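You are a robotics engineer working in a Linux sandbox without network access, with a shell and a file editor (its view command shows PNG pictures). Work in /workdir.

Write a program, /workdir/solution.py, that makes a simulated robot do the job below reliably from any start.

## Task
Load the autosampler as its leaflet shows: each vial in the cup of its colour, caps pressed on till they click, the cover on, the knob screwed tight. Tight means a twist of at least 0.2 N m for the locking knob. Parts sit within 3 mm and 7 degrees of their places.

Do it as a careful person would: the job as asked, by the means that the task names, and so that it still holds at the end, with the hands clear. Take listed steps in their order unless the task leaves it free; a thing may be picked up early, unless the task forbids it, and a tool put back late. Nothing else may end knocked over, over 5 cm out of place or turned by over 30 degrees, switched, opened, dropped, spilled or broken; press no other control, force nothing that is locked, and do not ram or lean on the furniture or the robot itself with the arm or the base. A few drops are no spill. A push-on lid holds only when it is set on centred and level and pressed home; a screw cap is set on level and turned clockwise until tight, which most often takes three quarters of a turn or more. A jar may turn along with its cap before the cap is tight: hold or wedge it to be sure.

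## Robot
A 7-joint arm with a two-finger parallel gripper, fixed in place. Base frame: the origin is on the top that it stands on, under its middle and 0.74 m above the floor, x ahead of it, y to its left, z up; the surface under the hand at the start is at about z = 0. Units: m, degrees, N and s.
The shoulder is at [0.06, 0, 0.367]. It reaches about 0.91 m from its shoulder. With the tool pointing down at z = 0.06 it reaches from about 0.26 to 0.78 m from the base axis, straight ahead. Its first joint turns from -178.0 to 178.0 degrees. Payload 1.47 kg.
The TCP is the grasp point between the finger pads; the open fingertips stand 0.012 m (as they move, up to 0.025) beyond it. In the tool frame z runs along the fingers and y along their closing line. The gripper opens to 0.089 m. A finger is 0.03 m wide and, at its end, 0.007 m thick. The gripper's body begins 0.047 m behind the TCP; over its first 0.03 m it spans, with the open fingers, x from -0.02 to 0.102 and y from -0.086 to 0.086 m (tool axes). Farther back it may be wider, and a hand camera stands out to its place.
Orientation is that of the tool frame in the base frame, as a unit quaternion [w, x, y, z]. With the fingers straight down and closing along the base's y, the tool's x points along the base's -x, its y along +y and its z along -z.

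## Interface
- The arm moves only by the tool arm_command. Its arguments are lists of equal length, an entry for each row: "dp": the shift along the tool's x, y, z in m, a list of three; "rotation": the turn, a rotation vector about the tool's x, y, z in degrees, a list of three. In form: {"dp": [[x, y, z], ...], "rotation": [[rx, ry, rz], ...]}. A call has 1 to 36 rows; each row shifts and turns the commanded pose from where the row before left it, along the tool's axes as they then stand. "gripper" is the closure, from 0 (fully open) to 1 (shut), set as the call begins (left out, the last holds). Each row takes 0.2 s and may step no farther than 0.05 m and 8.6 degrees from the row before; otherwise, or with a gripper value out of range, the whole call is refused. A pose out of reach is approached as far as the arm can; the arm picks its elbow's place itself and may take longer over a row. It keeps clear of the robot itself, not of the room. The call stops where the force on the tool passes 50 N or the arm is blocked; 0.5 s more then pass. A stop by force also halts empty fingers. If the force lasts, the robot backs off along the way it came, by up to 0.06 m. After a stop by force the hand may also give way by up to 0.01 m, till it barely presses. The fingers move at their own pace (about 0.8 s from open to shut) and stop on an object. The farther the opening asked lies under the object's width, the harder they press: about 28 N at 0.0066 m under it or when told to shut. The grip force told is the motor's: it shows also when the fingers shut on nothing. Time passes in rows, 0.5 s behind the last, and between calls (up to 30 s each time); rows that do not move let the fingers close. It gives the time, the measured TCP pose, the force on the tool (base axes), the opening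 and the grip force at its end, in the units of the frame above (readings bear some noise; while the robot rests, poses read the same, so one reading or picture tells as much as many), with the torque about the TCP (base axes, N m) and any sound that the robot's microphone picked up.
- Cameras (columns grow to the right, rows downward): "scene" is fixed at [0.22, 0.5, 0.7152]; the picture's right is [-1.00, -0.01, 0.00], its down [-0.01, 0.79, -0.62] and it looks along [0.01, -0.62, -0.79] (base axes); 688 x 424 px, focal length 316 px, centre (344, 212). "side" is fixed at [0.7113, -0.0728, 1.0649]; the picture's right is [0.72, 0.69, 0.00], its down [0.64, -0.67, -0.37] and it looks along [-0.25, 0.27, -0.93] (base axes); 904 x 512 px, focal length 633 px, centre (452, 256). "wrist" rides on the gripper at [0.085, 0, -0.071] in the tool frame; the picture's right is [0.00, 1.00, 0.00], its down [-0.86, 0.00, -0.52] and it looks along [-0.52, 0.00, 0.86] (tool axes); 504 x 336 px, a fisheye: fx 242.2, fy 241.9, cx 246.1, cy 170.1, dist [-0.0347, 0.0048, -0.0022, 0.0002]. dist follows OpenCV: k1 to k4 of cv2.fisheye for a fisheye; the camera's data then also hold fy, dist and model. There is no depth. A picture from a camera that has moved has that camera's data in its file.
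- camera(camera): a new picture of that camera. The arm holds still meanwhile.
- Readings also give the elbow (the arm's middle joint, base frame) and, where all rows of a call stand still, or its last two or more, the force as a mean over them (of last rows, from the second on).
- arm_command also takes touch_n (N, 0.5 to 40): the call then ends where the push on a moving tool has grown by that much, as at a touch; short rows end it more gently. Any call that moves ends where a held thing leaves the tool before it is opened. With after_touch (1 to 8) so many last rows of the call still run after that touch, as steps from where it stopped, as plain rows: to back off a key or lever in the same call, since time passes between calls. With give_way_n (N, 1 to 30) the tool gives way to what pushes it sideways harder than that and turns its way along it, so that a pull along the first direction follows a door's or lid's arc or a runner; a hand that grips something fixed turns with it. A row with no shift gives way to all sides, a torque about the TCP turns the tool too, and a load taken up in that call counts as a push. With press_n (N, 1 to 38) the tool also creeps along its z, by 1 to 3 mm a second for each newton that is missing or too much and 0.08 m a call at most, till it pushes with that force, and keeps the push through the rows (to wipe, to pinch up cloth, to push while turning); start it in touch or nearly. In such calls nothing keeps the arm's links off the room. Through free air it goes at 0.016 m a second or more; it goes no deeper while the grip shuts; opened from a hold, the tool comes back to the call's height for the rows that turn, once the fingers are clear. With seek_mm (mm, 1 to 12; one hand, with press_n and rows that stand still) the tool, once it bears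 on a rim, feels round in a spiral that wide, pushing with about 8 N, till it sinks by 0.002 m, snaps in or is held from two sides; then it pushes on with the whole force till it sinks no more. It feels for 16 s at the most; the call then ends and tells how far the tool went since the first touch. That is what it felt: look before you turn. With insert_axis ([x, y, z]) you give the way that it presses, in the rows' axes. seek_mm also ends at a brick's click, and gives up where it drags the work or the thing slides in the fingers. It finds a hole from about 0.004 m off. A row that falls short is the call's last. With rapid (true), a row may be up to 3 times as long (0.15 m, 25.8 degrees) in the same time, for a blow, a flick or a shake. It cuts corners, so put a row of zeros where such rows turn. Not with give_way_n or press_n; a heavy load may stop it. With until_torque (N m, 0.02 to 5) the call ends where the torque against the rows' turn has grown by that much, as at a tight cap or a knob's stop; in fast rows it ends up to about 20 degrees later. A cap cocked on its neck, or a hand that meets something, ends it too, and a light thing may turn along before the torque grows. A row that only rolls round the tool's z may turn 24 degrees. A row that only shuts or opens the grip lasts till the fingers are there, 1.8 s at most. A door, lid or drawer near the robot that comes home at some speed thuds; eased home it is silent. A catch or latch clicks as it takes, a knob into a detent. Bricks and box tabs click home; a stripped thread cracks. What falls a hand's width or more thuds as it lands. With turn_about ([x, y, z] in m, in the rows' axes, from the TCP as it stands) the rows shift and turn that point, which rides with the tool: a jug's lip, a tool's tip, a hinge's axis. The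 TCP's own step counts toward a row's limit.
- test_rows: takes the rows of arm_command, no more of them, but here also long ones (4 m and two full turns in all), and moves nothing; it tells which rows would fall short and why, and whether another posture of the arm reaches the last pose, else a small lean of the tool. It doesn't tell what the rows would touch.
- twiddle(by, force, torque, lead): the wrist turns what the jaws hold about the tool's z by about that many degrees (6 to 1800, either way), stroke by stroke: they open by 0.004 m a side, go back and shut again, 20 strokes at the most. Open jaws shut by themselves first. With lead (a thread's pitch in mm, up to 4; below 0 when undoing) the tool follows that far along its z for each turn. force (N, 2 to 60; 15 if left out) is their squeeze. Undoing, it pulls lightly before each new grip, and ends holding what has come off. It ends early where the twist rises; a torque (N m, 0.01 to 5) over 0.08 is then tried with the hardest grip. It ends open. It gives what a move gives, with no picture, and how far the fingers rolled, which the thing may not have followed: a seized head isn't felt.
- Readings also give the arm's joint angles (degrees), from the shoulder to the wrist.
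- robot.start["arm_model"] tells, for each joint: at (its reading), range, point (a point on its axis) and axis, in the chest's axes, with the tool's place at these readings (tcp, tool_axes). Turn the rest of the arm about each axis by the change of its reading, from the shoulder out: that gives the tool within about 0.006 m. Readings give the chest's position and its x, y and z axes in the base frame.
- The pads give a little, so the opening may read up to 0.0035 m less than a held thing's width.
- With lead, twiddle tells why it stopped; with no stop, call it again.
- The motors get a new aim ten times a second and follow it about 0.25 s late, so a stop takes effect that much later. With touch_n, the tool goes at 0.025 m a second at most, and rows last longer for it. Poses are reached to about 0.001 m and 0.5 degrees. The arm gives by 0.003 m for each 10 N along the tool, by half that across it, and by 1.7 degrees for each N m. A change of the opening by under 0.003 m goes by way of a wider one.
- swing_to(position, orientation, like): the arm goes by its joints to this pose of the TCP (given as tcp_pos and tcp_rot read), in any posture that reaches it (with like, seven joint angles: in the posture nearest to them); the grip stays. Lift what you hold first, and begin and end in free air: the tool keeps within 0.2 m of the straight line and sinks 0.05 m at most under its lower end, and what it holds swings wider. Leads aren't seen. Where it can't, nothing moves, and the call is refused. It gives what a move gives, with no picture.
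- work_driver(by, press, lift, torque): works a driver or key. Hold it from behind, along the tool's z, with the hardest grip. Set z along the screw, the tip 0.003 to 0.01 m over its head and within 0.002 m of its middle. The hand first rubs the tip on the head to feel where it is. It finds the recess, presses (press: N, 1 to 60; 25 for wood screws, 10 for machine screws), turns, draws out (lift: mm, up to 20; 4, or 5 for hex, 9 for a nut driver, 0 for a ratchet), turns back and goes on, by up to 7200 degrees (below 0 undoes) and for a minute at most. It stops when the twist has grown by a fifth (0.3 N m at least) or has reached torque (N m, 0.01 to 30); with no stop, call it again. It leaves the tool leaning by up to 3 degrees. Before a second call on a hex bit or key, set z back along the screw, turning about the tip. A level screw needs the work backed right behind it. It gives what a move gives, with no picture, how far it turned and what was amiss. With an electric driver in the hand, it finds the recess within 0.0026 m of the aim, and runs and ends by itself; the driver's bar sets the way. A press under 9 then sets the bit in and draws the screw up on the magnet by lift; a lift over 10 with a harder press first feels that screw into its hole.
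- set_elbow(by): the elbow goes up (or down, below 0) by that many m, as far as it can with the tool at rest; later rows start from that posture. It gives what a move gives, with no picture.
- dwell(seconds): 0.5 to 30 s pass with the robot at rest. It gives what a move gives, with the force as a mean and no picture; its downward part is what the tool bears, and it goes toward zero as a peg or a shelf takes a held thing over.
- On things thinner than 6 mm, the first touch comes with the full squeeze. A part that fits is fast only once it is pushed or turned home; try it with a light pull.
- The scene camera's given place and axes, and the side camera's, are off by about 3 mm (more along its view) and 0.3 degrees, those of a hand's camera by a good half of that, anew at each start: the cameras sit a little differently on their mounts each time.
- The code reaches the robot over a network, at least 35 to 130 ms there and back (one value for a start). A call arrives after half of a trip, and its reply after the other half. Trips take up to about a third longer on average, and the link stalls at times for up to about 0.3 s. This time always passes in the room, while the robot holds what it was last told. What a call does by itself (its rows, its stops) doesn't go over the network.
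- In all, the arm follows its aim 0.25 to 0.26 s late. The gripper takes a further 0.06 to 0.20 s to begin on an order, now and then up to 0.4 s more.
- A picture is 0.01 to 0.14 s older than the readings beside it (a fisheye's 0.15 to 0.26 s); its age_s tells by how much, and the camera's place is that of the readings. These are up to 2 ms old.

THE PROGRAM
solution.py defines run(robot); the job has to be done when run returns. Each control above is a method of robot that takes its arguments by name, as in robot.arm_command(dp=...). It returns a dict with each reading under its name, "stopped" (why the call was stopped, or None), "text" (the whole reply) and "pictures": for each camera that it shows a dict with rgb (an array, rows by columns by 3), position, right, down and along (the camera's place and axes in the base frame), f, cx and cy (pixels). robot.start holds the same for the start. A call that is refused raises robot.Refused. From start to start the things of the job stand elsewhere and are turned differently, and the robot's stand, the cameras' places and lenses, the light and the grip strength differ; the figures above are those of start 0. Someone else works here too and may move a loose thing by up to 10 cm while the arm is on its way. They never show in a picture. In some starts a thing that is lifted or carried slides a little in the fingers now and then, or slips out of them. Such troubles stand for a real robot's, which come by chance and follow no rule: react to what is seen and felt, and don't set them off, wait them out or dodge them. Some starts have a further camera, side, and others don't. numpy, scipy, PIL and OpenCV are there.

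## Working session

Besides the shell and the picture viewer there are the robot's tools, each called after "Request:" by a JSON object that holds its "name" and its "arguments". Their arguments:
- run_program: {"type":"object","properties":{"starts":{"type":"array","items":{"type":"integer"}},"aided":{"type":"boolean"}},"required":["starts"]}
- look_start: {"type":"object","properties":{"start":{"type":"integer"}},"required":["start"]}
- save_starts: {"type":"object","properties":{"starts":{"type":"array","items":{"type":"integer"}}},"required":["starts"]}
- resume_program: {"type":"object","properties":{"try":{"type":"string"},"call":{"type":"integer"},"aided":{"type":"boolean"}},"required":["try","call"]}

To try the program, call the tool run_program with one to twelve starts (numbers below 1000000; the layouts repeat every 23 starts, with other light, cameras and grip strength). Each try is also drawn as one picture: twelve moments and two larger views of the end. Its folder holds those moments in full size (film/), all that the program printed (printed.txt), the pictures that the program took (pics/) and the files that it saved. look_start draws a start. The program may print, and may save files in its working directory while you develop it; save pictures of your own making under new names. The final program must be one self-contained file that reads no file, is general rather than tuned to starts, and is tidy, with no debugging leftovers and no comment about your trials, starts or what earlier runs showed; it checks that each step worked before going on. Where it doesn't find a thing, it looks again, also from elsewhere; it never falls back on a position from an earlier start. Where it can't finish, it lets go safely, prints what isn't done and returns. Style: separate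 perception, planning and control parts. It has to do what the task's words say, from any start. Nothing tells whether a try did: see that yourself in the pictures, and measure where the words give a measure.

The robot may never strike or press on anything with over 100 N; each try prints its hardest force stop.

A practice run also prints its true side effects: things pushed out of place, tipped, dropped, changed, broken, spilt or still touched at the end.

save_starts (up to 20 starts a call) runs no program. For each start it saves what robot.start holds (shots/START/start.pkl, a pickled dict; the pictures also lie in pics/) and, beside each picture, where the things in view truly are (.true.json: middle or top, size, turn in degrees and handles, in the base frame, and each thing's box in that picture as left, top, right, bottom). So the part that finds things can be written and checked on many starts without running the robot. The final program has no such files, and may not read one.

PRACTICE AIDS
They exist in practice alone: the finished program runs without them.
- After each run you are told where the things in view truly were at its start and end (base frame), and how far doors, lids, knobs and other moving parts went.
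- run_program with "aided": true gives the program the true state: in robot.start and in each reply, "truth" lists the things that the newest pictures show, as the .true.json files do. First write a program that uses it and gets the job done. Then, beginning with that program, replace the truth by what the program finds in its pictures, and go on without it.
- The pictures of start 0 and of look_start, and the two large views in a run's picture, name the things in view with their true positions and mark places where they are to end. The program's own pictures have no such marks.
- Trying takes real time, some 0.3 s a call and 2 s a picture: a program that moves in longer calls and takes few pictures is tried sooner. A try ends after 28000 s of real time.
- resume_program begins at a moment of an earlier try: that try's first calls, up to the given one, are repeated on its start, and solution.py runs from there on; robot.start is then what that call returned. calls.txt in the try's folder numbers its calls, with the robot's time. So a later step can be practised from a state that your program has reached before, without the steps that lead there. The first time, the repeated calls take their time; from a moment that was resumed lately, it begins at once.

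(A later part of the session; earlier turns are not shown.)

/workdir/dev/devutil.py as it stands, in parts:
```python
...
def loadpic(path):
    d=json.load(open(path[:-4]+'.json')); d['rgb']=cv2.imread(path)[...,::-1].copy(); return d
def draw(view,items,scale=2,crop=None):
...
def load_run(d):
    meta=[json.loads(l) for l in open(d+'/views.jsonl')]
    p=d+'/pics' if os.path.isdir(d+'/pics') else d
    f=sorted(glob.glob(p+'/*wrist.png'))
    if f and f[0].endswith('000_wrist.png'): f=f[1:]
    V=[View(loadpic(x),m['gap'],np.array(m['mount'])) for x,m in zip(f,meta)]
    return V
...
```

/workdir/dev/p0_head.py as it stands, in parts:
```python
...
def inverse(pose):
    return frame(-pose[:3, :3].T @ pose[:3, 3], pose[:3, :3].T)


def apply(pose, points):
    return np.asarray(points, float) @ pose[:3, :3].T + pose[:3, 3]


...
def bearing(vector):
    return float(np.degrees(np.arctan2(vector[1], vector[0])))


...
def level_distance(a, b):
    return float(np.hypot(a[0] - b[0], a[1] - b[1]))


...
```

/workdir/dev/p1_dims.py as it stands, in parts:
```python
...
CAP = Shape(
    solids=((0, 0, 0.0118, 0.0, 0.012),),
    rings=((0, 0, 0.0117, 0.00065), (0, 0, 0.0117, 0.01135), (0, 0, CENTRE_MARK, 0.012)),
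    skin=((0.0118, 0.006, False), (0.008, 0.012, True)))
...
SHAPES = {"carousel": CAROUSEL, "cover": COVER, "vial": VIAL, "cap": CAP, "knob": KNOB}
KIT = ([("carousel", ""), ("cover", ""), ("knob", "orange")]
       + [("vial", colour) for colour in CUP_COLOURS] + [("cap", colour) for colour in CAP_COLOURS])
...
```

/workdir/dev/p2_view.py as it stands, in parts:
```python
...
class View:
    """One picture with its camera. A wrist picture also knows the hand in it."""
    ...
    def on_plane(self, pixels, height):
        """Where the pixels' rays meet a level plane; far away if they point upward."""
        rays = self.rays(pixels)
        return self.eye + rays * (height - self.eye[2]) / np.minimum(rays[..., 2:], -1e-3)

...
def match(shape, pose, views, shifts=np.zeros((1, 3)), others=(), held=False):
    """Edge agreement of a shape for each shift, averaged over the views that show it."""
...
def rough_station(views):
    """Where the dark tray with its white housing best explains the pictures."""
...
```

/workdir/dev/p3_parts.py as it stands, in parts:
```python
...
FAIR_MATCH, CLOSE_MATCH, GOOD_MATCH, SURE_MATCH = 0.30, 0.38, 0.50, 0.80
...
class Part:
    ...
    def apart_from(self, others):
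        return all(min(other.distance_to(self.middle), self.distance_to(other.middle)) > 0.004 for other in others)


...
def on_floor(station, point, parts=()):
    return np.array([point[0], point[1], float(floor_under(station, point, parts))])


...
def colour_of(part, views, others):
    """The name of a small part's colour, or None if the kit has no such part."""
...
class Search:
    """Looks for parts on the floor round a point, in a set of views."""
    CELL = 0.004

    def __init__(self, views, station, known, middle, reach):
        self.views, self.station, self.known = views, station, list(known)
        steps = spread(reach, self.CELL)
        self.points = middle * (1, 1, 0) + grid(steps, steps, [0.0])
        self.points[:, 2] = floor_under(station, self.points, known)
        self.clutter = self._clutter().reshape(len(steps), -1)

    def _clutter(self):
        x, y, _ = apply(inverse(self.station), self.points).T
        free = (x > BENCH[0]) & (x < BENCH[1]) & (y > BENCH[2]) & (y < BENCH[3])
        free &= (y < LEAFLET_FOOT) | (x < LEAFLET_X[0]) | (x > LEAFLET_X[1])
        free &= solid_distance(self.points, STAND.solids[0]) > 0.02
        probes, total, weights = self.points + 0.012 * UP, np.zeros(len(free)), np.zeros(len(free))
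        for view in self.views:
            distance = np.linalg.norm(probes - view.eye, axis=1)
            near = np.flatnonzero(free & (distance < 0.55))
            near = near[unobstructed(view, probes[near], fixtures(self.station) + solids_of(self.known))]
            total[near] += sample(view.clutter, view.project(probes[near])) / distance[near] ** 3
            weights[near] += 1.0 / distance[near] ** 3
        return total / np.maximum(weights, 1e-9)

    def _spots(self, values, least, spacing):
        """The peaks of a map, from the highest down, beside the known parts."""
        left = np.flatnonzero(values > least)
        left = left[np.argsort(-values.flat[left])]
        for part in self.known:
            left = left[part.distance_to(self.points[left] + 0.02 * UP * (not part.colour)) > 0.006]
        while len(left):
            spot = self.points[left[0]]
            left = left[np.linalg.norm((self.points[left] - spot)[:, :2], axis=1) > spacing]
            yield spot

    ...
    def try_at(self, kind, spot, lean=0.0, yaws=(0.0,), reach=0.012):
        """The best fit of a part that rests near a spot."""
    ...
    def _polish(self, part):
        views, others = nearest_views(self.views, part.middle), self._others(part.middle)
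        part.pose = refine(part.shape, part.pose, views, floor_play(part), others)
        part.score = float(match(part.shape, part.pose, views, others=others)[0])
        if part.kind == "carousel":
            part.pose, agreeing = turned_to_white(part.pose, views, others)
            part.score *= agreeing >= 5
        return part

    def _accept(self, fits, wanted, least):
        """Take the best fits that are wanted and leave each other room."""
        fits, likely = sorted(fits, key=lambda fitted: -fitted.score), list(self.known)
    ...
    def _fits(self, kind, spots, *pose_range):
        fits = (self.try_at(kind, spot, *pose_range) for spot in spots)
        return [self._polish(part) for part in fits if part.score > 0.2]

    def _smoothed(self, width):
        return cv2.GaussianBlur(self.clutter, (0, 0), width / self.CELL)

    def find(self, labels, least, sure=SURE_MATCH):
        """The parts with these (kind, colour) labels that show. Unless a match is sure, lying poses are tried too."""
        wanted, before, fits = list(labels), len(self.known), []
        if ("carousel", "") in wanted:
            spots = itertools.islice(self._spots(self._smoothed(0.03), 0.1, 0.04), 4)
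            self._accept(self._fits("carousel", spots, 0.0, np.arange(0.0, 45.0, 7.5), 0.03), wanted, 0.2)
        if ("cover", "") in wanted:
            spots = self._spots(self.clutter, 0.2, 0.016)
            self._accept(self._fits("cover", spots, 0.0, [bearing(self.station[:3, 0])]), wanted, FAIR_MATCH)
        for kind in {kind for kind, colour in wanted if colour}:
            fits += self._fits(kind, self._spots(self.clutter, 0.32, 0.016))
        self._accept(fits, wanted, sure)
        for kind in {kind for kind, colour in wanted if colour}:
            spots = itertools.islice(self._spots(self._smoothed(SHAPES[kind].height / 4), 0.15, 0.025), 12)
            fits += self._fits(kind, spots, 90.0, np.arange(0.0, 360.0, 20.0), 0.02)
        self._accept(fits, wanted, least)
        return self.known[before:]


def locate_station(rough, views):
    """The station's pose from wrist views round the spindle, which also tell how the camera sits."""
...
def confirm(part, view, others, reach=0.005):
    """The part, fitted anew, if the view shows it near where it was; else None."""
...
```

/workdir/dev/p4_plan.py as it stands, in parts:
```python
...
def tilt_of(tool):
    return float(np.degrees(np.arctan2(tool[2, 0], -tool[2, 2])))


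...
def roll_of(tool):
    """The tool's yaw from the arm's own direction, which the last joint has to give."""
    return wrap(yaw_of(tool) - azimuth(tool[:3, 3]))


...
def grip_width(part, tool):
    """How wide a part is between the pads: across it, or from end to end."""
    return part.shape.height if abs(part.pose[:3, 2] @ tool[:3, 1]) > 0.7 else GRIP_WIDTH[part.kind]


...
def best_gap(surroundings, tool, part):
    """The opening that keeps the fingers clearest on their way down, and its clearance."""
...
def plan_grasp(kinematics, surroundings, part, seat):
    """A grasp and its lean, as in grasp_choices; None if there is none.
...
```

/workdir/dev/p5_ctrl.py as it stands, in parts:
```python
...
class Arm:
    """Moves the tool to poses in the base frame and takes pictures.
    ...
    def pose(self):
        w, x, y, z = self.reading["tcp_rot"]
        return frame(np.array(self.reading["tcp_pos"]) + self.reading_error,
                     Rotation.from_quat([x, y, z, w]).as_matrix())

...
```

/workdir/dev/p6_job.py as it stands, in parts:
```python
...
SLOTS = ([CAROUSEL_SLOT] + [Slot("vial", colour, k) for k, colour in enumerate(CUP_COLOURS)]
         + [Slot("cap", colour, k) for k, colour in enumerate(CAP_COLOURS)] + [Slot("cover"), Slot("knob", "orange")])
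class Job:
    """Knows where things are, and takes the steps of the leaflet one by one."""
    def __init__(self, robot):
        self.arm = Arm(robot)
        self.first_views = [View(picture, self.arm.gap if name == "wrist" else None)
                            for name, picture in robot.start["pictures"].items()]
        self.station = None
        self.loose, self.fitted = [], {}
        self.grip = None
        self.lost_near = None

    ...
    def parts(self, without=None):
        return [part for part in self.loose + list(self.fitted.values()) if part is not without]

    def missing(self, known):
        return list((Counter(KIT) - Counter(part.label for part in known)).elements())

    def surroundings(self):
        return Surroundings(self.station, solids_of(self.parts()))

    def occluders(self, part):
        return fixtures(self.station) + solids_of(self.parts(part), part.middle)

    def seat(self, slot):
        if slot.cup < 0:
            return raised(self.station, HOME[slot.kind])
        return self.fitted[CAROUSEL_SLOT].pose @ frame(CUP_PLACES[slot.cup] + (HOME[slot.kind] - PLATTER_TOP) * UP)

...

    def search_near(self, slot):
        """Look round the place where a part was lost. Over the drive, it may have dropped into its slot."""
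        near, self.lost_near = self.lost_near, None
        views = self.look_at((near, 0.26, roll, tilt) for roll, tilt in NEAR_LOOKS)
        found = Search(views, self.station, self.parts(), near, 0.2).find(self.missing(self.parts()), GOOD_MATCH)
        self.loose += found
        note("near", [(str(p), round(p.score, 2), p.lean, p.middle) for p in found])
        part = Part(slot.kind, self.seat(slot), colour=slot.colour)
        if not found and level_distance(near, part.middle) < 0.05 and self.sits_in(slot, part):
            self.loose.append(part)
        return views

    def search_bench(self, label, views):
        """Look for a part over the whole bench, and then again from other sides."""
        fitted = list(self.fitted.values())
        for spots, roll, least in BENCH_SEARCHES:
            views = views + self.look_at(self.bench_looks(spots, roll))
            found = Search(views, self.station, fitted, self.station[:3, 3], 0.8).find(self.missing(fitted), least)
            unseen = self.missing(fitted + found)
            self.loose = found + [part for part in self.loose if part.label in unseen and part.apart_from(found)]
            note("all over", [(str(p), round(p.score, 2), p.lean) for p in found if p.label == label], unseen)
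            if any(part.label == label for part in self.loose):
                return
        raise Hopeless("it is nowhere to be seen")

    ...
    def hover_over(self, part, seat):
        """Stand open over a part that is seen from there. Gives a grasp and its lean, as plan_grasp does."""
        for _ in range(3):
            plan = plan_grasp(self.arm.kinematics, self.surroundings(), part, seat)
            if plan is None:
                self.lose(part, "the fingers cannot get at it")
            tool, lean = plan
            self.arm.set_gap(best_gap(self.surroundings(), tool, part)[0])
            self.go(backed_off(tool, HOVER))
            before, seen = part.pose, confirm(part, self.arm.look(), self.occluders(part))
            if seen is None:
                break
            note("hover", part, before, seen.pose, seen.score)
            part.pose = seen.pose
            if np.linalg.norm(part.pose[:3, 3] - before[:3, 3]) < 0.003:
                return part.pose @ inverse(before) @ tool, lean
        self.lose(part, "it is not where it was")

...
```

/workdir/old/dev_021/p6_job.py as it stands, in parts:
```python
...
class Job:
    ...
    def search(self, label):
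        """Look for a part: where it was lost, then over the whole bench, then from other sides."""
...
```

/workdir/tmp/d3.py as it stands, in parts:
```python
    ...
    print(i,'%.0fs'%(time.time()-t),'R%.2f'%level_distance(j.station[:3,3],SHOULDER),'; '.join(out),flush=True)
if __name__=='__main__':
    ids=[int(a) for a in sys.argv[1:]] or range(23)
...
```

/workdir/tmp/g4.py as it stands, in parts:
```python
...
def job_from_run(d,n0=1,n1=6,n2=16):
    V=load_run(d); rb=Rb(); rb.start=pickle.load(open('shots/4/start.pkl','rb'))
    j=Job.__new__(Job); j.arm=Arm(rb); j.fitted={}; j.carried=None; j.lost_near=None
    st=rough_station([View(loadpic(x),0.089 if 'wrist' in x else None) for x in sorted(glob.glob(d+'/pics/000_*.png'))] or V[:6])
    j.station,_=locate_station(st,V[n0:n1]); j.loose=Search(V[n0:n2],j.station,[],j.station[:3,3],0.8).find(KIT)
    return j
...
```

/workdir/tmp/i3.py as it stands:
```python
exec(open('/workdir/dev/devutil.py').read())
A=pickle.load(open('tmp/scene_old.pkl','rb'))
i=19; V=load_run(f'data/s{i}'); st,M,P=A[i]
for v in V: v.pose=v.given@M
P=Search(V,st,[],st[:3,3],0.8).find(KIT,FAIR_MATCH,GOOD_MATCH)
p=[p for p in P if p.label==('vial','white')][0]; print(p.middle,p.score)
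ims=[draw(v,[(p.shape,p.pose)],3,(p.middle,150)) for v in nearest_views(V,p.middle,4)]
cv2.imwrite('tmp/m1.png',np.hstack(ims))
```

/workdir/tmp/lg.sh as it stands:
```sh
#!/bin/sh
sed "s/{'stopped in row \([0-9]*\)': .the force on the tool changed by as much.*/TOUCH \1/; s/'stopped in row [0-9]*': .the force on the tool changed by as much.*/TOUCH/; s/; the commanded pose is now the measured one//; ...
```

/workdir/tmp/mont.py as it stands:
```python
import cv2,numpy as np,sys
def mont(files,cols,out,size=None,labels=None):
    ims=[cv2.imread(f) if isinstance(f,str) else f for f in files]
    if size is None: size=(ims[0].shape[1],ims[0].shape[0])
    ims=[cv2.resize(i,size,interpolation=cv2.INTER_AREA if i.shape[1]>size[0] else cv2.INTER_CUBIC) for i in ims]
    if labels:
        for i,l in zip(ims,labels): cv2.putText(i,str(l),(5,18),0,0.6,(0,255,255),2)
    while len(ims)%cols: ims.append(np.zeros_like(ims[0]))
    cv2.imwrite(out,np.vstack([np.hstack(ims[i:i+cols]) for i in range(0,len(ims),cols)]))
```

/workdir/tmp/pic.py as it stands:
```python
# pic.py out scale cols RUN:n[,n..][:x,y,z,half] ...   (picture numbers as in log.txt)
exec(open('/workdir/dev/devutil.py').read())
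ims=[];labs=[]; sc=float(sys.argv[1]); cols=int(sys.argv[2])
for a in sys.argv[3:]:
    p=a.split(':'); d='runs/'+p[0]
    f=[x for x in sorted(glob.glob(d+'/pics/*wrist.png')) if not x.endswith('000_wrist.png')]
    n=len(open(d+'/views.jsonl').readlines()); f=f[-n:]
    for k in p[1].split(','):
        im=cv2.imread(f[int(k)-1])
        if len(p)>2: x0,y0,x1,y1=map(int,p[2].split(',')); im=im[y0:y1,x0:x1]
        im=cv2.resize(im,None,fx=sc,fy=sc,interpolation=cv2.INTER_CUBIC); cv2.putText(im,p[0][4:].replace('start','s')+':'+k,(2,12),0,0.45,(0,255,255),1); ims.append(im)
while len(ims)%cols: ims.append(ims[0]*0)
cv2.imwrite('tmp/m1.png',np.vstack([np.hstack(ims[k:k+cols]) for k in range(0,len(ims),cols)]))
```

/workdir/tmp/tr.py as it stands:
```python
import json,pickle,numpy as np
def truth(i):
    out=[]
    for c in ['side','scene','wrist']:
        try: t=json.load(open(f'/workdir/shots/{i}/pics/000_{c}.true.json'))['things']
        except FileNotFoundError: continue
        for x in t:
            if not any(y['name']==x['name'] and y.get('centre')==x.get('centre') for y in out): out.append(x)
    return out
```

View /workdir/tmp/m1.png

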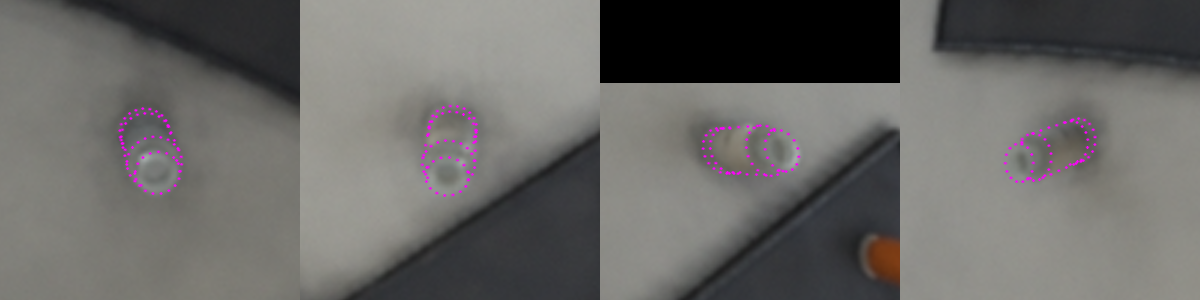

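```bash
cd /workdir && export OMP_NUM_THREADS=1; python3 - <<'EOF'
p='dev/p3_parts.py'; s=open(p).read()
s=s.replace('''    """Looks for parts on the floor round a point, in a set of views."""
    CELL = 0.004

    def __init__(self, views, station, known, middle, reach):
        self.views, self.station, self.known = views, station, list(known)
''','''    """Looks for parts on the floor round a point, in a set of views.

    A fit is marked down for each time that a closer look has not borne out one like it.
    """
    CELL = 0.004

    def __init__(self, views, station, known, middle, reach, refuted=()):
        self.views, self.station, self.known, self.refuted = views, station, list(known), refuted
''')
s=s.replace("self.clutter = self._clutter().reshape(len(steps), -1)","self.clutter = self._clutter()")
s=s.replace("        return total / np.maximum(weights, 1e-9)\n\n    def _spots","        return (total / np.maximum(weights, 1e-9)).reshape(int(np.sqrt(len(total))), -1)\n\n    def _spots")
s=s.replace('''            part.score *= agreeing >= 5
        return part
''','''            part.score *= agreeing >= 5
        part.score -= 0.15 * sum((other.kind, other.lean) == (part.kind, part.lean) and not other.apart_from([part])
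                                 for other in self.refuted)
        return part
''')
s=s.replace('''        self._accept(fits, wanted, sure)
        for kind in {kind for kind, colour in wanted if colour}:
            spots = itertools.islice(self._spots(self._smoothed(SHAPES[kind].height / 4), 0.15, 0.025), 12)
            fits += self._fits(kind, spots, 90.0, np.arange(0.0, 360.0, 20.0), 0.02)
''','''        self._accept(fits, wanted, sure)
        self.clutter = self._clutter()
        for kind in {kind for kind, colour in wanted if colour}:
            spots = list(itertools.islice(self._spots(self._smoothed(SHAPES[kind].height / 4), 0.1, 0.025), 16))
            fits += self._fits(kind, spots) + self._fits(kind, spots, 90.0, np.arange(0.0, 360.0, 20.0), 0.02)
''')
open(p,'w').write(s)
p='dev/p6_job.py'; s=open(p).read()
s=s.replace('''        self.loose, self.fitted = [], {}
''','''        self.loose, self.fitted, self.refuted = [], {}, []
''')
s=s.replace('''        found = Search(views, self.station, self.parts(), near, 0.2).find(self.missing(self.parts()), GOOD_MATCH)
''','''        found = self.search(views, self.parts(), near, 0.2, GOOD_MATCH)
''')
s=s.replace('''            found = Search(views, self.station, fitted, self.station[:3, 3], 0.8).find(self.missing(fitted), least)
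''','''            found = self.search(views, fitted, self.station[:3, 3], 0.8, least)
''')
s=s.replace('''    def search_near(self, slot):''','''    def search(self, views, known, middle, reach, least):
        return Search(views, self.station, known, middle, reach, self.refuted).find(self.missing(known), least)

    def search_near(self, slot):''')
s=s.replace('''            if seen is None:
                break
''','''            if seen is None:
                self.refuted.append(part)
                break
''')
open(p,'w').write(s)
EOF
python3 tmp/d1.py 4 6 13 19 0 14; python3 tmp/d6.py 0 100 2>&1 | grep -v " ok " | cut -c1-200
```

```text
6 t 37 38 st 0.77 [-0.3  0.7] -0.2 err 2.5 cy -0.1 n 16 min 0.32 miss [] bad []
4 t 38 39 st 0.80 [-1.2  0.2] -0.1 err 1.7 cy -0.0 n 16 min 0.40 miss [] bad []
13 t 35 36 st 0.77 [ 0.2 -0.9] 0.1 err 1.9 cy -0.0 n 16 min 0.40 miss [] bad []
19 t 35 36 st 0.80 [0.9 0.1] -0.1 err 1.8 cy -0.1 n 16 min 0.33 miss [] bad [('white vial', 0.098, 0.33, 0.0)]
0 t 36 37 st 0.67 [0.9 0.2] 0.2 err 1.5 cy 0.0 n 16 min 0.42 miss [] bad []
14 t 36 37 st 0.65 [-1.7 -0.7] 0.3 err 2.7 cy 0.3 n 16 min 0.44 miss [] bad []
28 FAIL 2s at 354,-161 NOGRASP r0.77 lean180 knob
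72 FAIL 1s at -154,-57 r0.66 l90 t0 c8 90.0; NOSPOT brown vial vial
```

```bash
cd /workdir && export OMP_NUM_THREADS=1; sed -i 's/Search(V,st,\[\],st\[:3,3\],0.8)/Search(V,st,[],apply(st,[0,-0.1,0]),0.7)/; s/^for v in V: v.pose=v.given@M/st,sc=locate_station(rough_station(start_views(i)),V[:5]); M=inverse(V[0].given)@V[0].pose\nfor v in V: v.pose=v.given@M/' tmp/i3.py; python3 tmp/i3.py;  python3 tmp/d6.py 100 260 2>&1 > tmp/d6.out; grep -v " ok " tmp/d6.out | cut -c1-200; grep -c drop tmp/d6.out; grep drop tmp/d6.out | head -12 | cut -c1-200
```

```text
[0.6799 0.1409 0.032 ] 0.33034525121878827
128
100 ok 1s at -88,-150 r0.53 l180 t52 c8 90.0; drop7; r0.61 l90 t52 c8 0.0; drop13; r0.58 l0 t0 c8 None cap
101 ok 1s at 94,-178 r0.38 l90 t7 c8 90.0; r0.55 l90 t52 c8 0.0; drop13; r0.55 l0 t0 c8 None cap
103 ok 1s at 119,-70 r0.39 l180 t52 c8 90.0; drop5; r0.64 l90 t52 c8 0.0; drop9; r0.58 l0 t0 c8 None knob
104 ok 1s at 277,-16 r0.32 l90 t0 c8 90.0; r0.58 l90 t52 c8 0.0; drop9; r0.58 l0 t0 c8 None knob
105 ok 1s at -59,-122 r0.54 l180 t52 c8 90.0; drop7; r0.55 l90 t52 c8 0.0; drop13; r0.55 l0 t0 c8 None cap
108 ok 1s at 276,-137 r0.23 l180 t0 c8 180.0; r0.54 l180 t52 c8 90.0; drop5; r0.54 l90 t52 c8 0.0; drop9; r0.54 l0 t0 c8 None knob
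109 ok 1s at 126,-119 r0.35 l90 t0 c7 90.0; r0.56 l90 t52 c8 0.0; drop9; r0.56 l0 t0 c8 None knob
110 ok 1s at 69,-159 r0.38 l180 t52 c8 90.0; drop7; r0.55 l90 t52 c8 0.0; drop13; r0.55 l0 t0 c8 None cap
111 ok 1s at 162,-97 r0.28 l90 t0 c8 90.0; r0.55 l90 t52 c8 0.0; drop13; r0.55 l0 t0 c8 None cap
113 ok 1s at 185,-47 r0.30 l180 t0 c8 180.0; r0.54 l180 t52 c8 90.0; drop5; r0.54 l90 t52 c8 0.0; drop9; r0.54 l0 t0 c8 None knob
114 ok 1s at 224,87 r0.46 l90 t0 c5 90.0; r0.50 l90 t52 c8 0.0; drop9; r0.45 l0 t0 c8 None knob
115 ok 1s at -3,-126 r0.44 l180 t52 c8 90.0; drop7; r0.54 l90 t52 c8 0.0; drop13; r0.54 l0 t0 c8 None cap
```

View /workdir/tmp/m1.png

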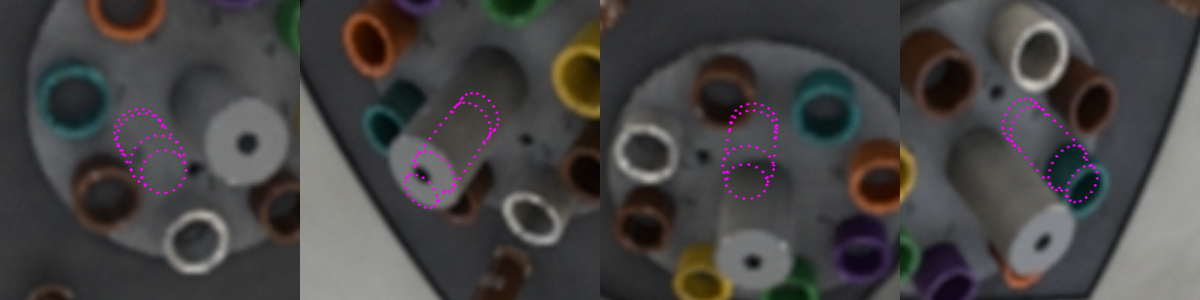

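```bash
cd /workdir && export OMP_NUM_THREADS=1; sed -i 's/0.02 \* UP \* (not part.colour)) > 0.006\]/0.02 * UP * (part.kind == "cover")) > 0.006]/' dev/p3_parts.py; python3 tmp/d1.py 19 6; for r in 109 104 108; do echo == $r; sh tmp/lg.sh runs/025_start$r 170 | grep -n "INJECT DROP\|^near\|all over\|TROUBLE\|^SLOT" | tail -14; done
```

```text
19 t 29 30 st 0.80 [0.9 0.1] -0.1 err 1.8 cy -0.1 n 16 min 0.32 miss [] bad []
6 t 32 33 st 0.77 [-0.3  0.7] -0.2 err 2.5 cy -0.1 n 16 min 0.32 miss [] bad []
== 109
700:SLOT orange knob
718:TROUBLE the fingers did not close squarely on it
719:SLOT orange knob
733:TROUBLE the fingers did not close squarely on it
734:SLOT orange knob
751:TROUBLE it does not stay in one place
752:SLOT orange knob
770:TROUBLE the fingers did not close squarely on it
771:SLOT orange knob
793:TROUBLE the fingers did not close squarely on it
794:SLOT orange knob
811:TROUBLE it does not stay in one place
812:SLOT orange knob
835:TROUBLE the fingers did not close squarely on it
== 104
371:SLOT blue cap at cup 3
384:TROUBLE the fingers did not close squarely on it
385:SLOT blue cap at cup 3
394:TROUBLE the fingers did not close squarely on it
395:SLOT blue cap at cup 3
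404:TROUBLE the fingers did not close squarely on it
405:SLOT blue cap at cup 3
414:TROUBLE the fingers did not close squarely on it
415:SLOT blue cap at cup 3
424:TROUBLE the fingers did not close squarely on it
425:SLOT blue cap at cup 3
434:TROUBLE the fingers did not close squarely on it
435:SLOT blue cap at cup 3
444:TROUBLE the fingers did not close squarely on it
== 108
538:near [('blue cap', 0.66, 90.0, array([ 0.4756, -0.1314, 0.0178]))]
539:TROUBLE the fingers cannot get at it
540:SLOT blue cap at cup 6
545:near [('blue cap', 0.66, 90.0, array([ 0.4755, -0.1317, 0.0178]))]
546:TROUBLE the fingers cannot get at it
547:SLOT blue cap at cup 6
552:near [('blue cap', 0.66, 90.0, array([ 0.4753, -0.1316, 0.0178]))]
553:TROUBLE the fingers cannot get at it
554:SLOT blue cap at cup 6
559:near [('blue cap', 0.68, 90.0, array([ 0.4757, -0.1316, 0.0178]))]
560:TROUBLE the fingers cannot get at it
561:SLOT blue cap at cup 6
566:near [('blue cap', 0.66, 90.0, array([ 0.4753, -0.1315, 0.0178]))]
567:TROUBLE the fingers cannot get at it
```

```bash
cd /workdir && export OMP_NUM_THREADS=1; cat > tmp/i4.py <<'EOF'
exec(open('/workdir/dev/devutil.py').read())
class Rb: pass
def job_from_run(d,n0=1,n1=6,n2=16):
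    V=load_run(d); rb=Rb(); rb.start=pickle.load(open('shots/4/start.pkl','rb'))
    j=Job.__new__(Job); j.arm=Arm(rb); j.fitted={}; j.grip=None; j.lost_near=None; j.refuted=[]
    st=rough_station([View(loadpic(x),0.089 if 'wrist' in x else None) for x in sorted(glob.glob(d+'/pics/000_*.png'))] or V[:6])
    j.station,_=locate_station(st,V[n0:n1]); V=load_run(d)
    for v in V[:n2]: v.pose=v.given@np.array(json.loads(open(d+'/views.jsonl').readlines()[n2+1])['mount'])
    j.loose=Search(V[n0:n2],j.station,[],j.station[:3,3],0.8).find(KIT,FAIR_MATCH,GOOD_MATCH)
    return j,V
def advance(j,n):
    for slot in SLOTS[:n]:
        part=min((p for p in j.loose if p.label==slot.label),key=lambda p:level_distance(p.middle,j.station[:3,3])); j.loose.remove(part); part.pose=j.seat(slot); j.fitted[slot]=part
if __name__=='__main__':
  ims=[]
  for run,n,label,pics in (('109',18,('knob','orange'),(124,125)),('104',10,('cap','red'),(74,75)),('108',14,('cap','blue'),(78,79))):
    j,V=job_from_run('runs/025_start'+run); advance(j,n)
    part=min((p for p in j.loose if p.label==label),key=lambda p:level_distance(p.middle,j.station[:3,3])); j.loose.remove(part)
    views=[V[k-1] for k in pics]; near=views[0].on_plane(np.array([252.,90.]),0.006)
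    t=time.time(); found=j.search(views,j.parts(),on_floor(j.station,near),0.2,GOOD_MATCH)
    print(run,'%.0fs'%(time.time()-t),[(str(p),round(p.score,2),p.lean,p.middle,apply(inverse(j.station),p.middle)) for p in found]); j.loose+=found
    for p in found:
        plan=plan_grasp(j.arm.kinematics,j.surroundings(),p,None)
        print('  plan',plan and (round(roll_of(plan[0])),round(tilt_of(plan[0])),plan[1],best_gap(j.surroundings(),plan[0],p),grip_width(p,plan[0])))
    c=found[0].middle if found else near
    ims.append(np.vstack([draw(v,[(p.shape,p.pose) for p in found],4,(c,170)) for v in views]))
  cv2.imwrite('tmp/m1.png',np.hstack(ims))
EOF
python3 tmp/i4.py
```

```text
109 3s [('orange knob', 0.76, 90.0, array([0.3495, 0.2133, 0.0147]), array([ 0.0514, -0.279 ,  0.0147]))]
  plan (-26, 0, 90.0, (np.float64(0.037000000000000005), 0.008499999999999997), 0.02)
104 2s [('red cap', 0.56, 90.0, array([ 0.4625, -0.1496,  0.0208]), array([0.1285, 0.0579, 0.0208]))]
  plan (-100, 0, 90.0, (np.float64(0.0405), 0.0030424326362250677), 0.0235)
108 1s [('blue cap', 0.85, 0.0, array([0.2675, 0.1835, 0.006 ]), array([ 0.1811, -0.2653,  0.006 ]))]
  plan (4, 0, None, (np.float64(0.0405), 0.008199999999999987), 0.0235)
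```

View /workdir/tmp/m1.png

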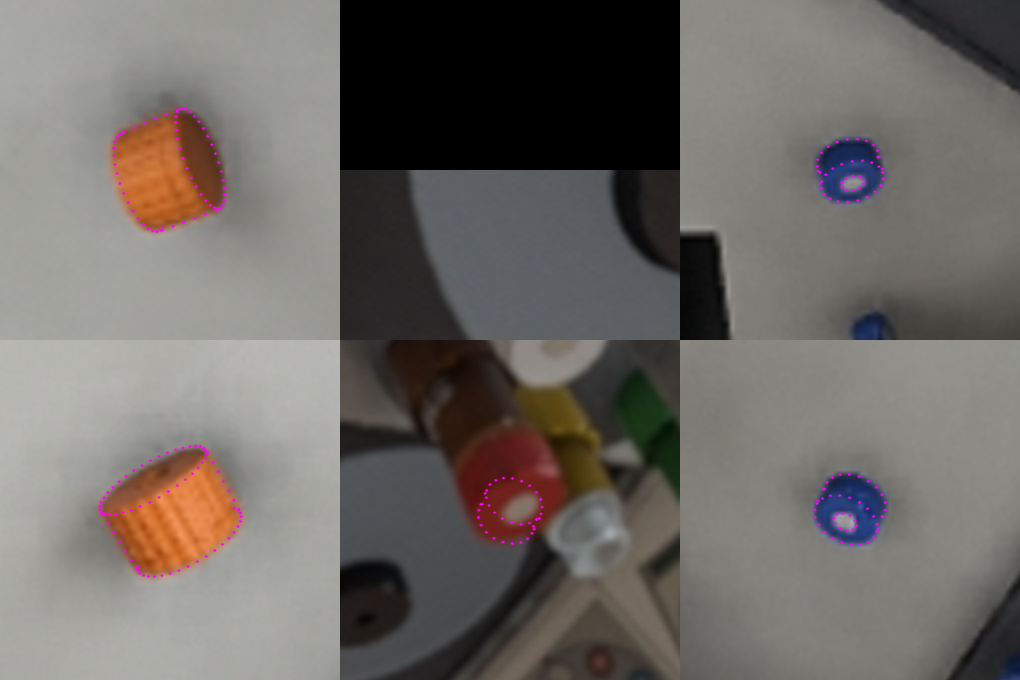

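```bash
cd /workdir && for r in 104 108; do echo == $r; sh tmp/lg.sh runs/025_start$r 150 | grep  "INJECT DROP\|^near\|all over\|TROUBLE\|^SLOT\|picture" | grep -B1 -A14 "INJECT DROP" | cut -c1-130 | head -48; done
```

```text
== 104
 #197 picture 60 rerr [ 0.4 -0.5 -0.2] pose-aim [ 0.2 -0.5 -0.1]
INJECT DROP red cap [388. 93. 98.]
TROUBLE it slipped out of the fingers
SLOT red cap at cup 2
 #204 picture 61 rerr [ 0.2 -0.6 -0.1] pose-aim [-0.2 -0.1 0.2]
 #206 picture 62 rerr [ 0.3 -0.6 -0.2] pose-aim [ 0.1 -0.1 -0.2]
near []
 #209 picture 63 rerr [ 0.1 -0.8 -0.1] pose-aim [-0.1 -0.3 0.3]
 #213 picture 64 rerr [ 0.4 -0.6 -0.1] pose-aim [ 0.1 -0. 0. ]
INJECT DROP red cap [ 160. -218. 92.]
TROUBLE it slipped out of the fingers
SLOT red cap at cup 2
 #220 picture 65 rerr [ 0.1 -0.6 -0.2] pose-aim [0. 0.1 0.1]
 #222 picture 66 rerr [ 0.2 -0.6 -0.1] pose-aim [ 0. -0.1 -0.2]
near [('red cap', 0.88, 0.0, array([ 0.1487, -0.1824, 0.006 ]))]
 #225 picture 67 rerr [ 0.1 -0.4 0.1] pose-aim [-0.1 0.2 0.2]
 #229 picture 68 rerr [ 0.3 -0.5 0.3] pose-aim [ 0.1 -0.3 0.4]
 #236 picture 69 rerr [ 0.1 -0.6 -0. ] pose-aim [-0.1 -0.1 -0.4]
 #241 picture 70 rerr [ 0.1 -0.6 0.1] pose-aim [0.2 0.1 0. ]
 #243 picture 71 rerr [ 0.3 -0.4 0.2] pose-aim [0.3 0.4 0.3]
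 #251 picture 72 rerr [ 0.2 -0.7 -0.1] pose-aim [-0.1 -0.4 -0.4]
SLOT blue cap at cup 3
 #254 picture 73 rerr [ 0.4 -0.7 0.2] pose-aim [ 0.2 -0. 0.1]
TROUBLE it is no longer there
== 108
 #263 picture 73 rerr [-0.1 0.4 -0. ] pose-aim [-0.2 -0.1 0.1]
INJECT DROP blue cap [413. 266. 110.]
TROUBLE it slipped out of the fingers
SLOT blue cap at cup 4
 #270 picture 74 rerr [0.1 0.5 0.2] pose-aim [0.2 0.2 0.3]
 #272 picture 75 rerr [-0.2 0.9 -0.3] pose-aim [-0.5 0.2 -0.2]
near [('blue cap', 0.47, 0.0, array([0.4236, 0.2447, 0.012 ]))]
 #275 picture 76 rerr [-0.2 0.6 0.2] pose-aim [-0.1 -0.2 0.4]
 #280 picture 77 rerr [-0.2 0.7 -0.3] pose-aim [ 0.3 0.4 -0. ]
INJECT DROP blue cap [423. 243. 84.]
TROUBLE it slipped out of the fingers
SLOT blue cap at cup 4
 #287 picture 78 rerr [-0.1 0.5 -0.2] pose-aim [ 0. -0.4 0.2]
 #289 picture 79 rerr [-0.2 0.6 -0.4] pose-aim [-0.1 0.1 -0.2]
near []
 #292 picture 80 rerr [-0.2 0.3 -0.5] pose-aim [ 0.1 -0.5 -0.2]
 #297 picture 81 rerr [-0.1 0.5 0.1] pose-aim [0.1 0.3 0.1]
TROUBLE it slipped out of the fingers
SLOT blue cap at cup 4
 #300 picture 82 rerr [-0. 0.5 -0.3] pose-aim [ 0.1 0. -0.4]
 #302 picture 83 rerr [-0.3 0.4 0.1] pose-aim [-0.2 0.2 0.6]
near []
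 #303 picture 84 rerr [-0.2 0.4 0.2] pose-aim [-0.1 0.2 0.7]
 #305 picture 85 rerr [-0.4 0.8 -0.3] pose-aim [-0.4 0.3 -0.4]
```

```bash
cd /workdir && python3 tmp/pic.py 1 4 025_start104:61,62,73,74,75 025_start108:78,79,80
```

```text
(no output)
```

View /workdir/tmp/m1.png

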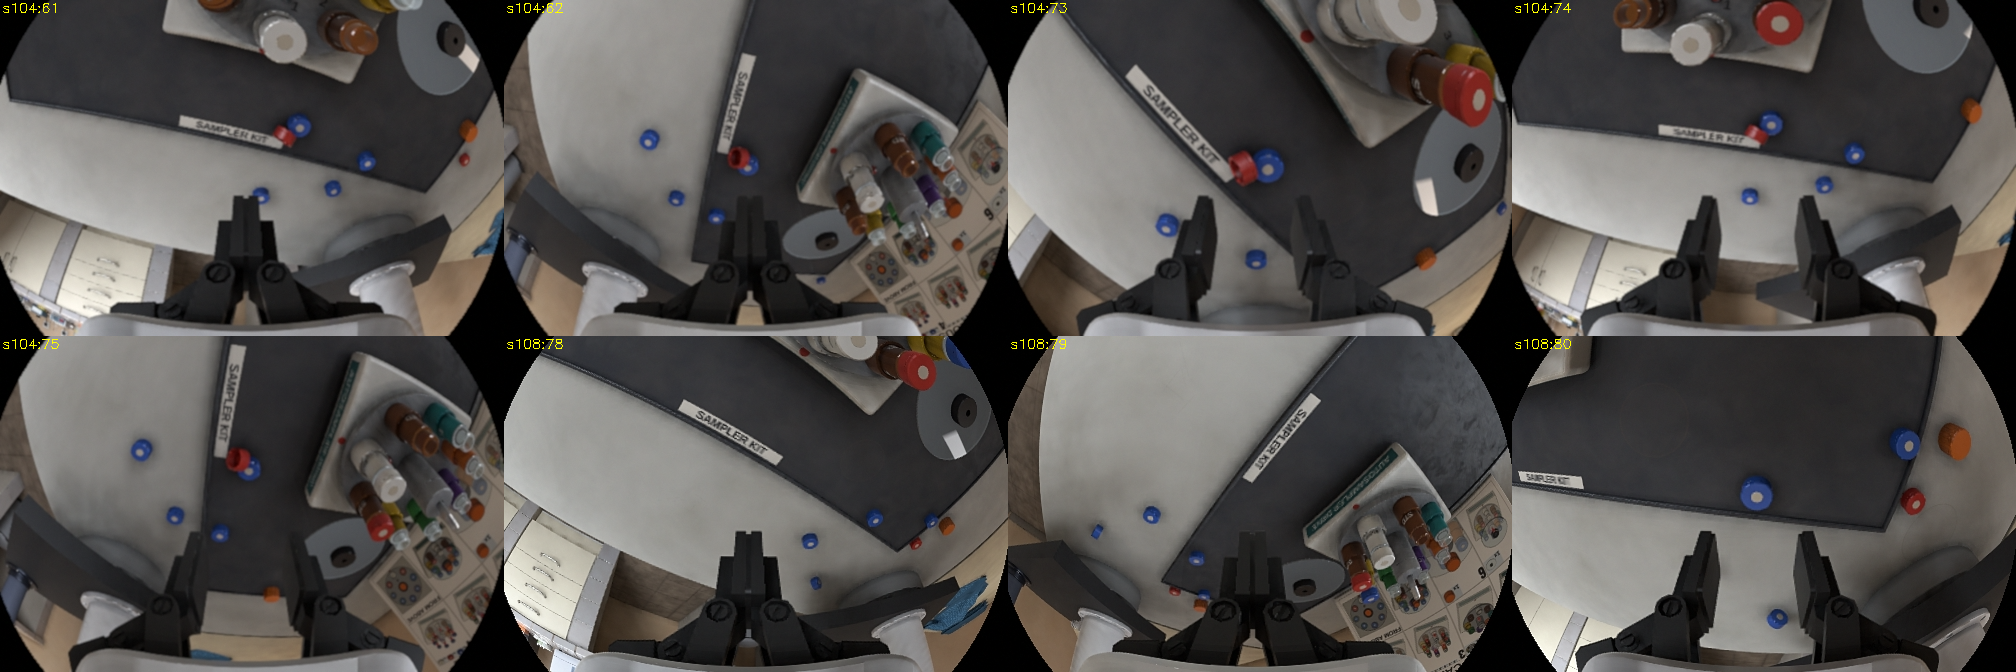

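```bash
cd /workdir && export OMP_NUM_THREADS=1; cat > tmp/i5.py <<'EOF'
exec(open('/workdir/tmp/i4.py').read().replace("__name__=='__main__'","False"))
ims=[]
def test(j,V,pics,near,reach=0.2):
    views=[V[k-1] for k in pics]
    t=time.time(); found=j.search(views,j.parts(),on_floor(j.station,np.array(near)),reach,GOOD_MATCH)
    print('%.0fs'%(time.time()-t),j.missing(j.parts()),[(str(p),round(p.score,2),p.lean,p.middle,apply(inverse(j.station),p.middle)) for p in found]); j.loose+=found
    for p in found:
        plan=plan_grasp(j.arm.kinematics,j.surroundings(),p,None)
        print('  plan',plan and (round(roll_of(plan[0])),round(tilt_of(plan[0])),plan[1],best_gap(j.surroundings(),plan[0],p),grip_width(p,plan[0])))
    c=found[0].middle if found else near
    ims.append(np.vstack([draw(v,[(p.shape,p.pose) for p in found],4,(c,170)) for v in views[:2]]))
    return found
j,V=job_from_run('runs/025_start104'); advance(j,10); near=(0.388,0.093,0.006)
part=min((p for p in j.loose if p.label==('cap','red')),key=lambda p:level_distance(p.middle,j.station[:3,3])); j.loose.remove(part)
f=test(j,V,(61,62),near)
for p in f: j.loose.remove(p)
part=min((p for p in j.loose if p.label==('cap','blue')),key=lambda p:level_distance(p.middle,near)); j.loose.remove(part)
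part=[p for p in j.loose if p.label==('cap','red')][0]; j.loose.remove(part); part.pose=j.seat(SLOTS[10]); j.fitted[SLOTS[10]]=part
f=test(j,V,(74,75),near)
for p in f: print(p, getattr(confirm(p,V[72],j.occluders(p)),'score',None))
j,V=job_from_run('runs/025_start108'); advance(j,12); near=(0.423,0.243,0.006)
part=min((p for p in j.loose if p.label==('cap','blue')),key=lambda p:level_distance(p.middle,j.station[:3,3])); j.loose.remove(part)
test(j,V,(78,79),near,0.4)
cv2.imwrite('tmp/m1.png',np.hstack(ims))
EOF
python3 tmp/i5.py
```

```text
2s [('cap', 'red')] []
3s [('cap', 'red'), ('cap', 'blue')] [('blue cap', 0.65, 0.0, array([0.3579, 0.0441, 0.012 ]), array([ 0.0656, -0.1531,  0.012 ]))]
  plan (7, 0, None, (np.float64(0.0405), 0.008199999999999997), 0.0235)
blue cap 0.6688421767722669
3s [('cap', 'blue')] []
```

View /workdir/tmp/m1.png

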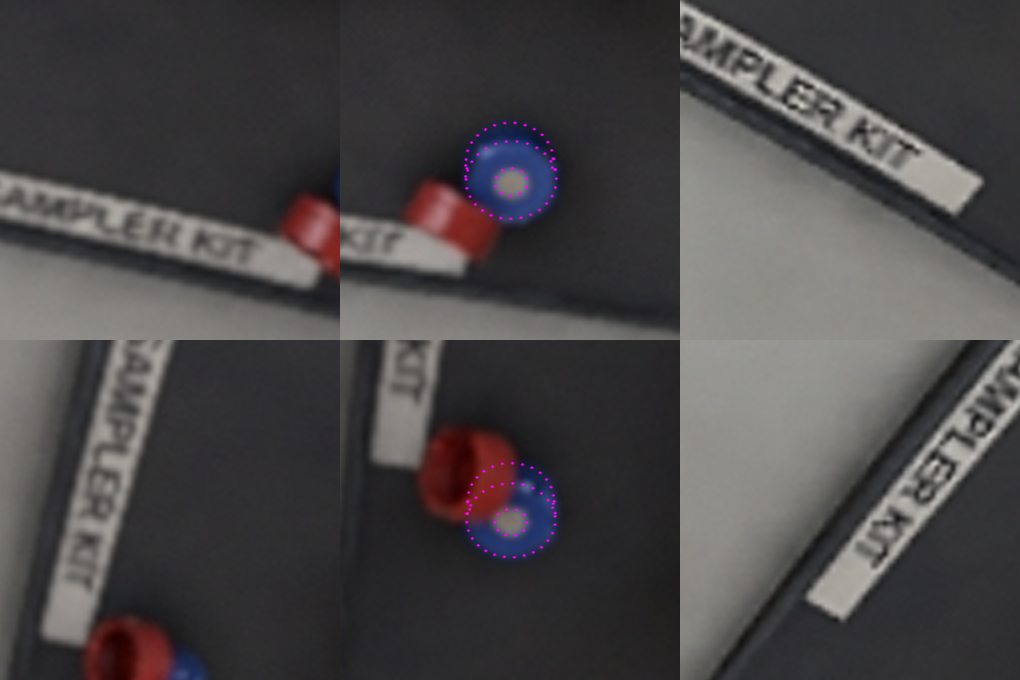

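```bash
cd /workdir && export OMP_NUM_THREADS=1; cat > tmp/i6.py <<'EOF'
exec(open('/workdir/tmp/i4.py').read().replace("__name__=='__main__'","False"))
ims=[]
def test(j,V,pics,spot,near):
    views=[V[k-1] for k in pics]
    S=Search(views,j.station,j.parts(),np.array(near),0.4)
    spots=list(itertools.islice(S._spots(S._smoothed(0.003),0.1,0.025),40))
    print('rank',[(k,round(level_distance(s,spot)*1e3)) for k,s in enumerate(spots) if level_distance(s,spot)<0.03],len(spots))
    fits=S._fits('cap',[on_floor(j.station,np.array(spot))],90.0,np.arange(0,360,20.),0.02)+S._fits('cap',[on_floor(j.station,np.array(spot))])
    for p in fits: print(p.score,p.lean,p.middle,[round(float(match(CAP,p.pose,[v],others=j.occluders(p))[0]),2) for v in views],colour_of(p,views,j.occluders(p)))
    p=fits[0]
    ims.append(np.vstack([draw(v,[(p.shape,p.pose)],6,(p.middle,170)) for v in views[:2]]))
j,V=job_from_run('runs/025_start104'); advance(j,10); near=(0.388,0.093,0.006)
part=min((p for p in j.loose if p.label==('cap','red')),key=lambda p:level_distance(p.middle,j.station[:3,3])); j.loose.remove(part)
spot=V[60].on_plane(np.array([284.,136.]),0.018)
test(j,V,(61,62),spot,near); test(j,V,(74,75),spot,near); test(j,V,(73,73),spot,near)
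j,V=job_from_run('runs/025_start108'); advance(j,12); near=(0.423,0.243,0.006)
part=min((p for p in j.loose if p.label==('cap','blue')),key=lambda p:level_distance(p.middle,j.station[:3,3])); j.loose.remove(part)
test(j,V,(78,79),V[78].on_plane(np.array([89.,196.]),0.012),near)
cv2.imwrite('tmp/m1.png',np.hstack(ims))
EOF
python3 tmp/i6.py
```

```text
rank [(4, 11), (13, 27), (31, 17)] 40
0.38114387139809963 90.0 [0.3586 0.0742 0.0178] [0.31, 0.43] white
0.4582318253685759 0.0 [0.3591 0.0609 0.012 ] [0.35, 0.53] red
rank [(7, 11), (11, 27), (36, 17)] 40
0.36592132830432256 90.0 [0.3532 0.0671 0.0178] [0.41, 0.33] red
0.3908506241232593 0.0 [0.3572 0.0638 0.012 ] [0.17, 0.54] red
rank [(1, 10), (11, 22)] 40
0.3258325353978445 90.0 [0.3588 0.0759 0.0178] [0.33, 0.33] white
0.38941872983153414 0.0 [0.3543 0.0604 0.012 ] [0.39, 0.39] red
rank [(0, 10), (16, 16)] 40
0.5872952843395366 90.0 [0.1485 0.1721 0.0118] [0.61, 0.57] blue
0.2714149100865425 0.0 [0.1607 0.176  0.006 ] [0.26, 0.28] blue
```

View /workdir/tmp/m1.png

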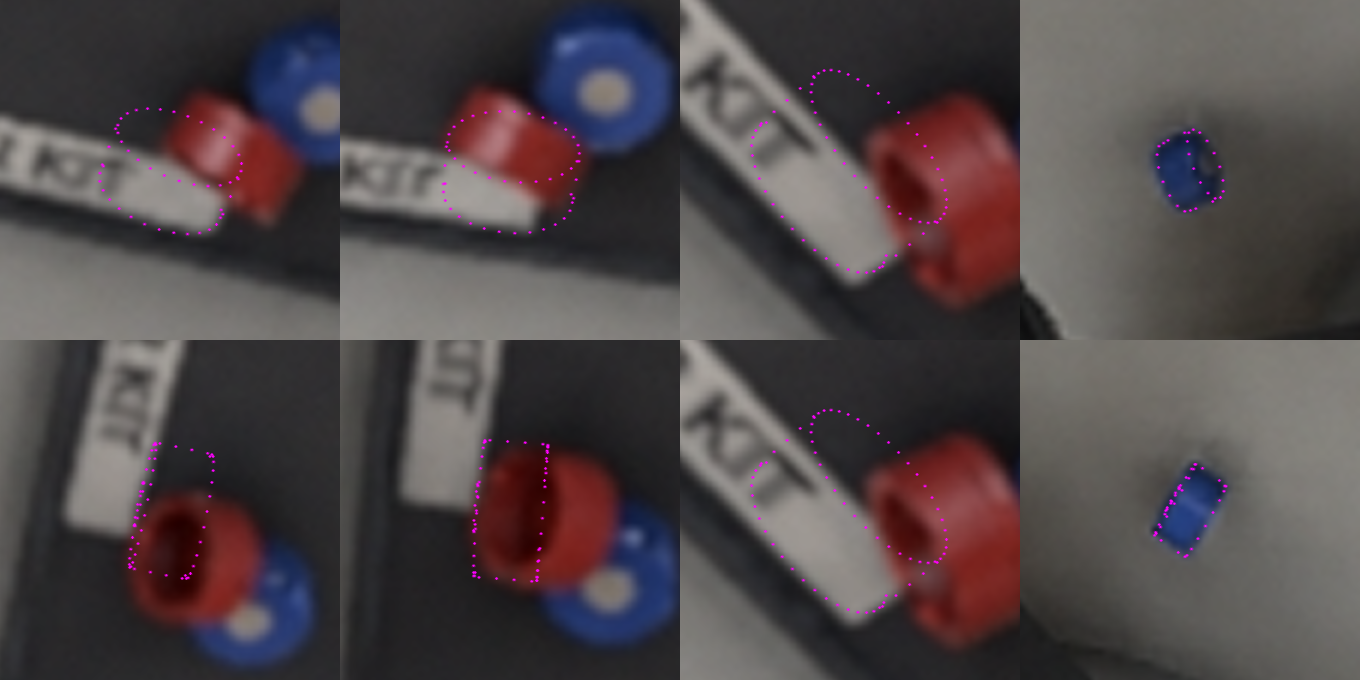

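```bash
cd /workdir && export OMP_NUM_THREADS=1; cat > tmp/i7.py <<'EOF'
exec(open('/workdir/tmp/i4.py').read().replace("__name__=='__main__'","False"))
j,V=job_from_run('runs/025_start108'); advance(j,12); near=(0.423,0.243,0.006)
part=min((p for p in j.loose if p.label==('cap','blue')),key=lambda p:level_distance(p.middle,j.station[:3,3])); j.loose.remove(part)
views=[V[77],V[78]]
S=Search(views,j.station,j.parts(),np.array(near),0.4)
spots=list(itertools.islice(S._spots(S._smoothed(0.003),0.1,0.025),3))
for s in spots:
    p=S.try_at('cap',s,90.0,np.arange(0,360,20.),0.02); print(s,p.score,p.middle,bearing(p.pose[:3,2])); p=S._polish(p); print('  ',p.score,p.middle,bearing(p.pose[:3,2]))
for y in np.arange(0,360,20.):
    p=S.try_at('cap',spots[0],90.0,[y],0.02); a=p.score; p=S._polish(p); print(y,round(a,2),round(p.score,2),p.middle,round(bearing(p.pose[:3,2])))
EOF
python3 tmp/i7.py
```

```text
[0.155 0.179 0.   ] 0.5903099892355533 [0.1449 0.175  0.0118] 160.0
   0.5872189152973849 [0.145  0.1749 0.0118] 159.13999355828273
[0.679 0.139 0.042] 0.5500046656523783 [0.6607 0.1573 0.0538] 40.0
   0.5377816767568375 [0.6606 0.1571 0.0538] 39.0280965439965
[0.419 0.619 0.   ] 0.7326354203378177 [0.4119 0.6402 0.0118] -160.00000000000003
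   0.6948238347351204 [0.4125 0.6406 0.0118] -161.74451053637227
0.0 0.46 0.45 [0.1476 0.1743 0.0118] 0
20.0 0.51 0.51 [0.1468 0.174  0.0118] 20
40.0 0.49 0.47 [0.1486 0.1734 0.0118] 40
60.0 0.44 0.38 [0.1498 0.1721 0.0118] 62
80.0 0.4 0.33 [0.1506 0.1708 0.0118] 79
100.0 0.32 0.38 [0.1476 0.1723 0.0118] 105
120.0 0.56 0.56 [0.1494 0.1725 0.0118] 120
140.0 0.42 0.46 [0.1506 0.1722 0.0118] 136
160.0 0.59 0.59 [0.145  0.1749 0.0118] 159
180.0 0.57 0.59 [0.1451 0.1739 0.0118] 179
200.0 0.57 0.55 [0.1474 0.1749 0.0118] -160
220.0 0.56 0.55 [0.1477 0.1738 0.0118] -140
240.0 0.5 0.47 [0.148  0.1731 0.0118] -119
260.0 0.47 0.43 [0.1496 0.1699 0.0118] -101
280.0 0.4 0.29 [0.148  0.1689 0.0118] -80
300.0 0.48 0.48 [0.1488 0.1721 0.0118] -59
320.0 0.36 0.42 [0.1494 0.1717 0.0118] -44
340.0 0.42 0.42 [0.1452 0.1749 0.0118] -21
```

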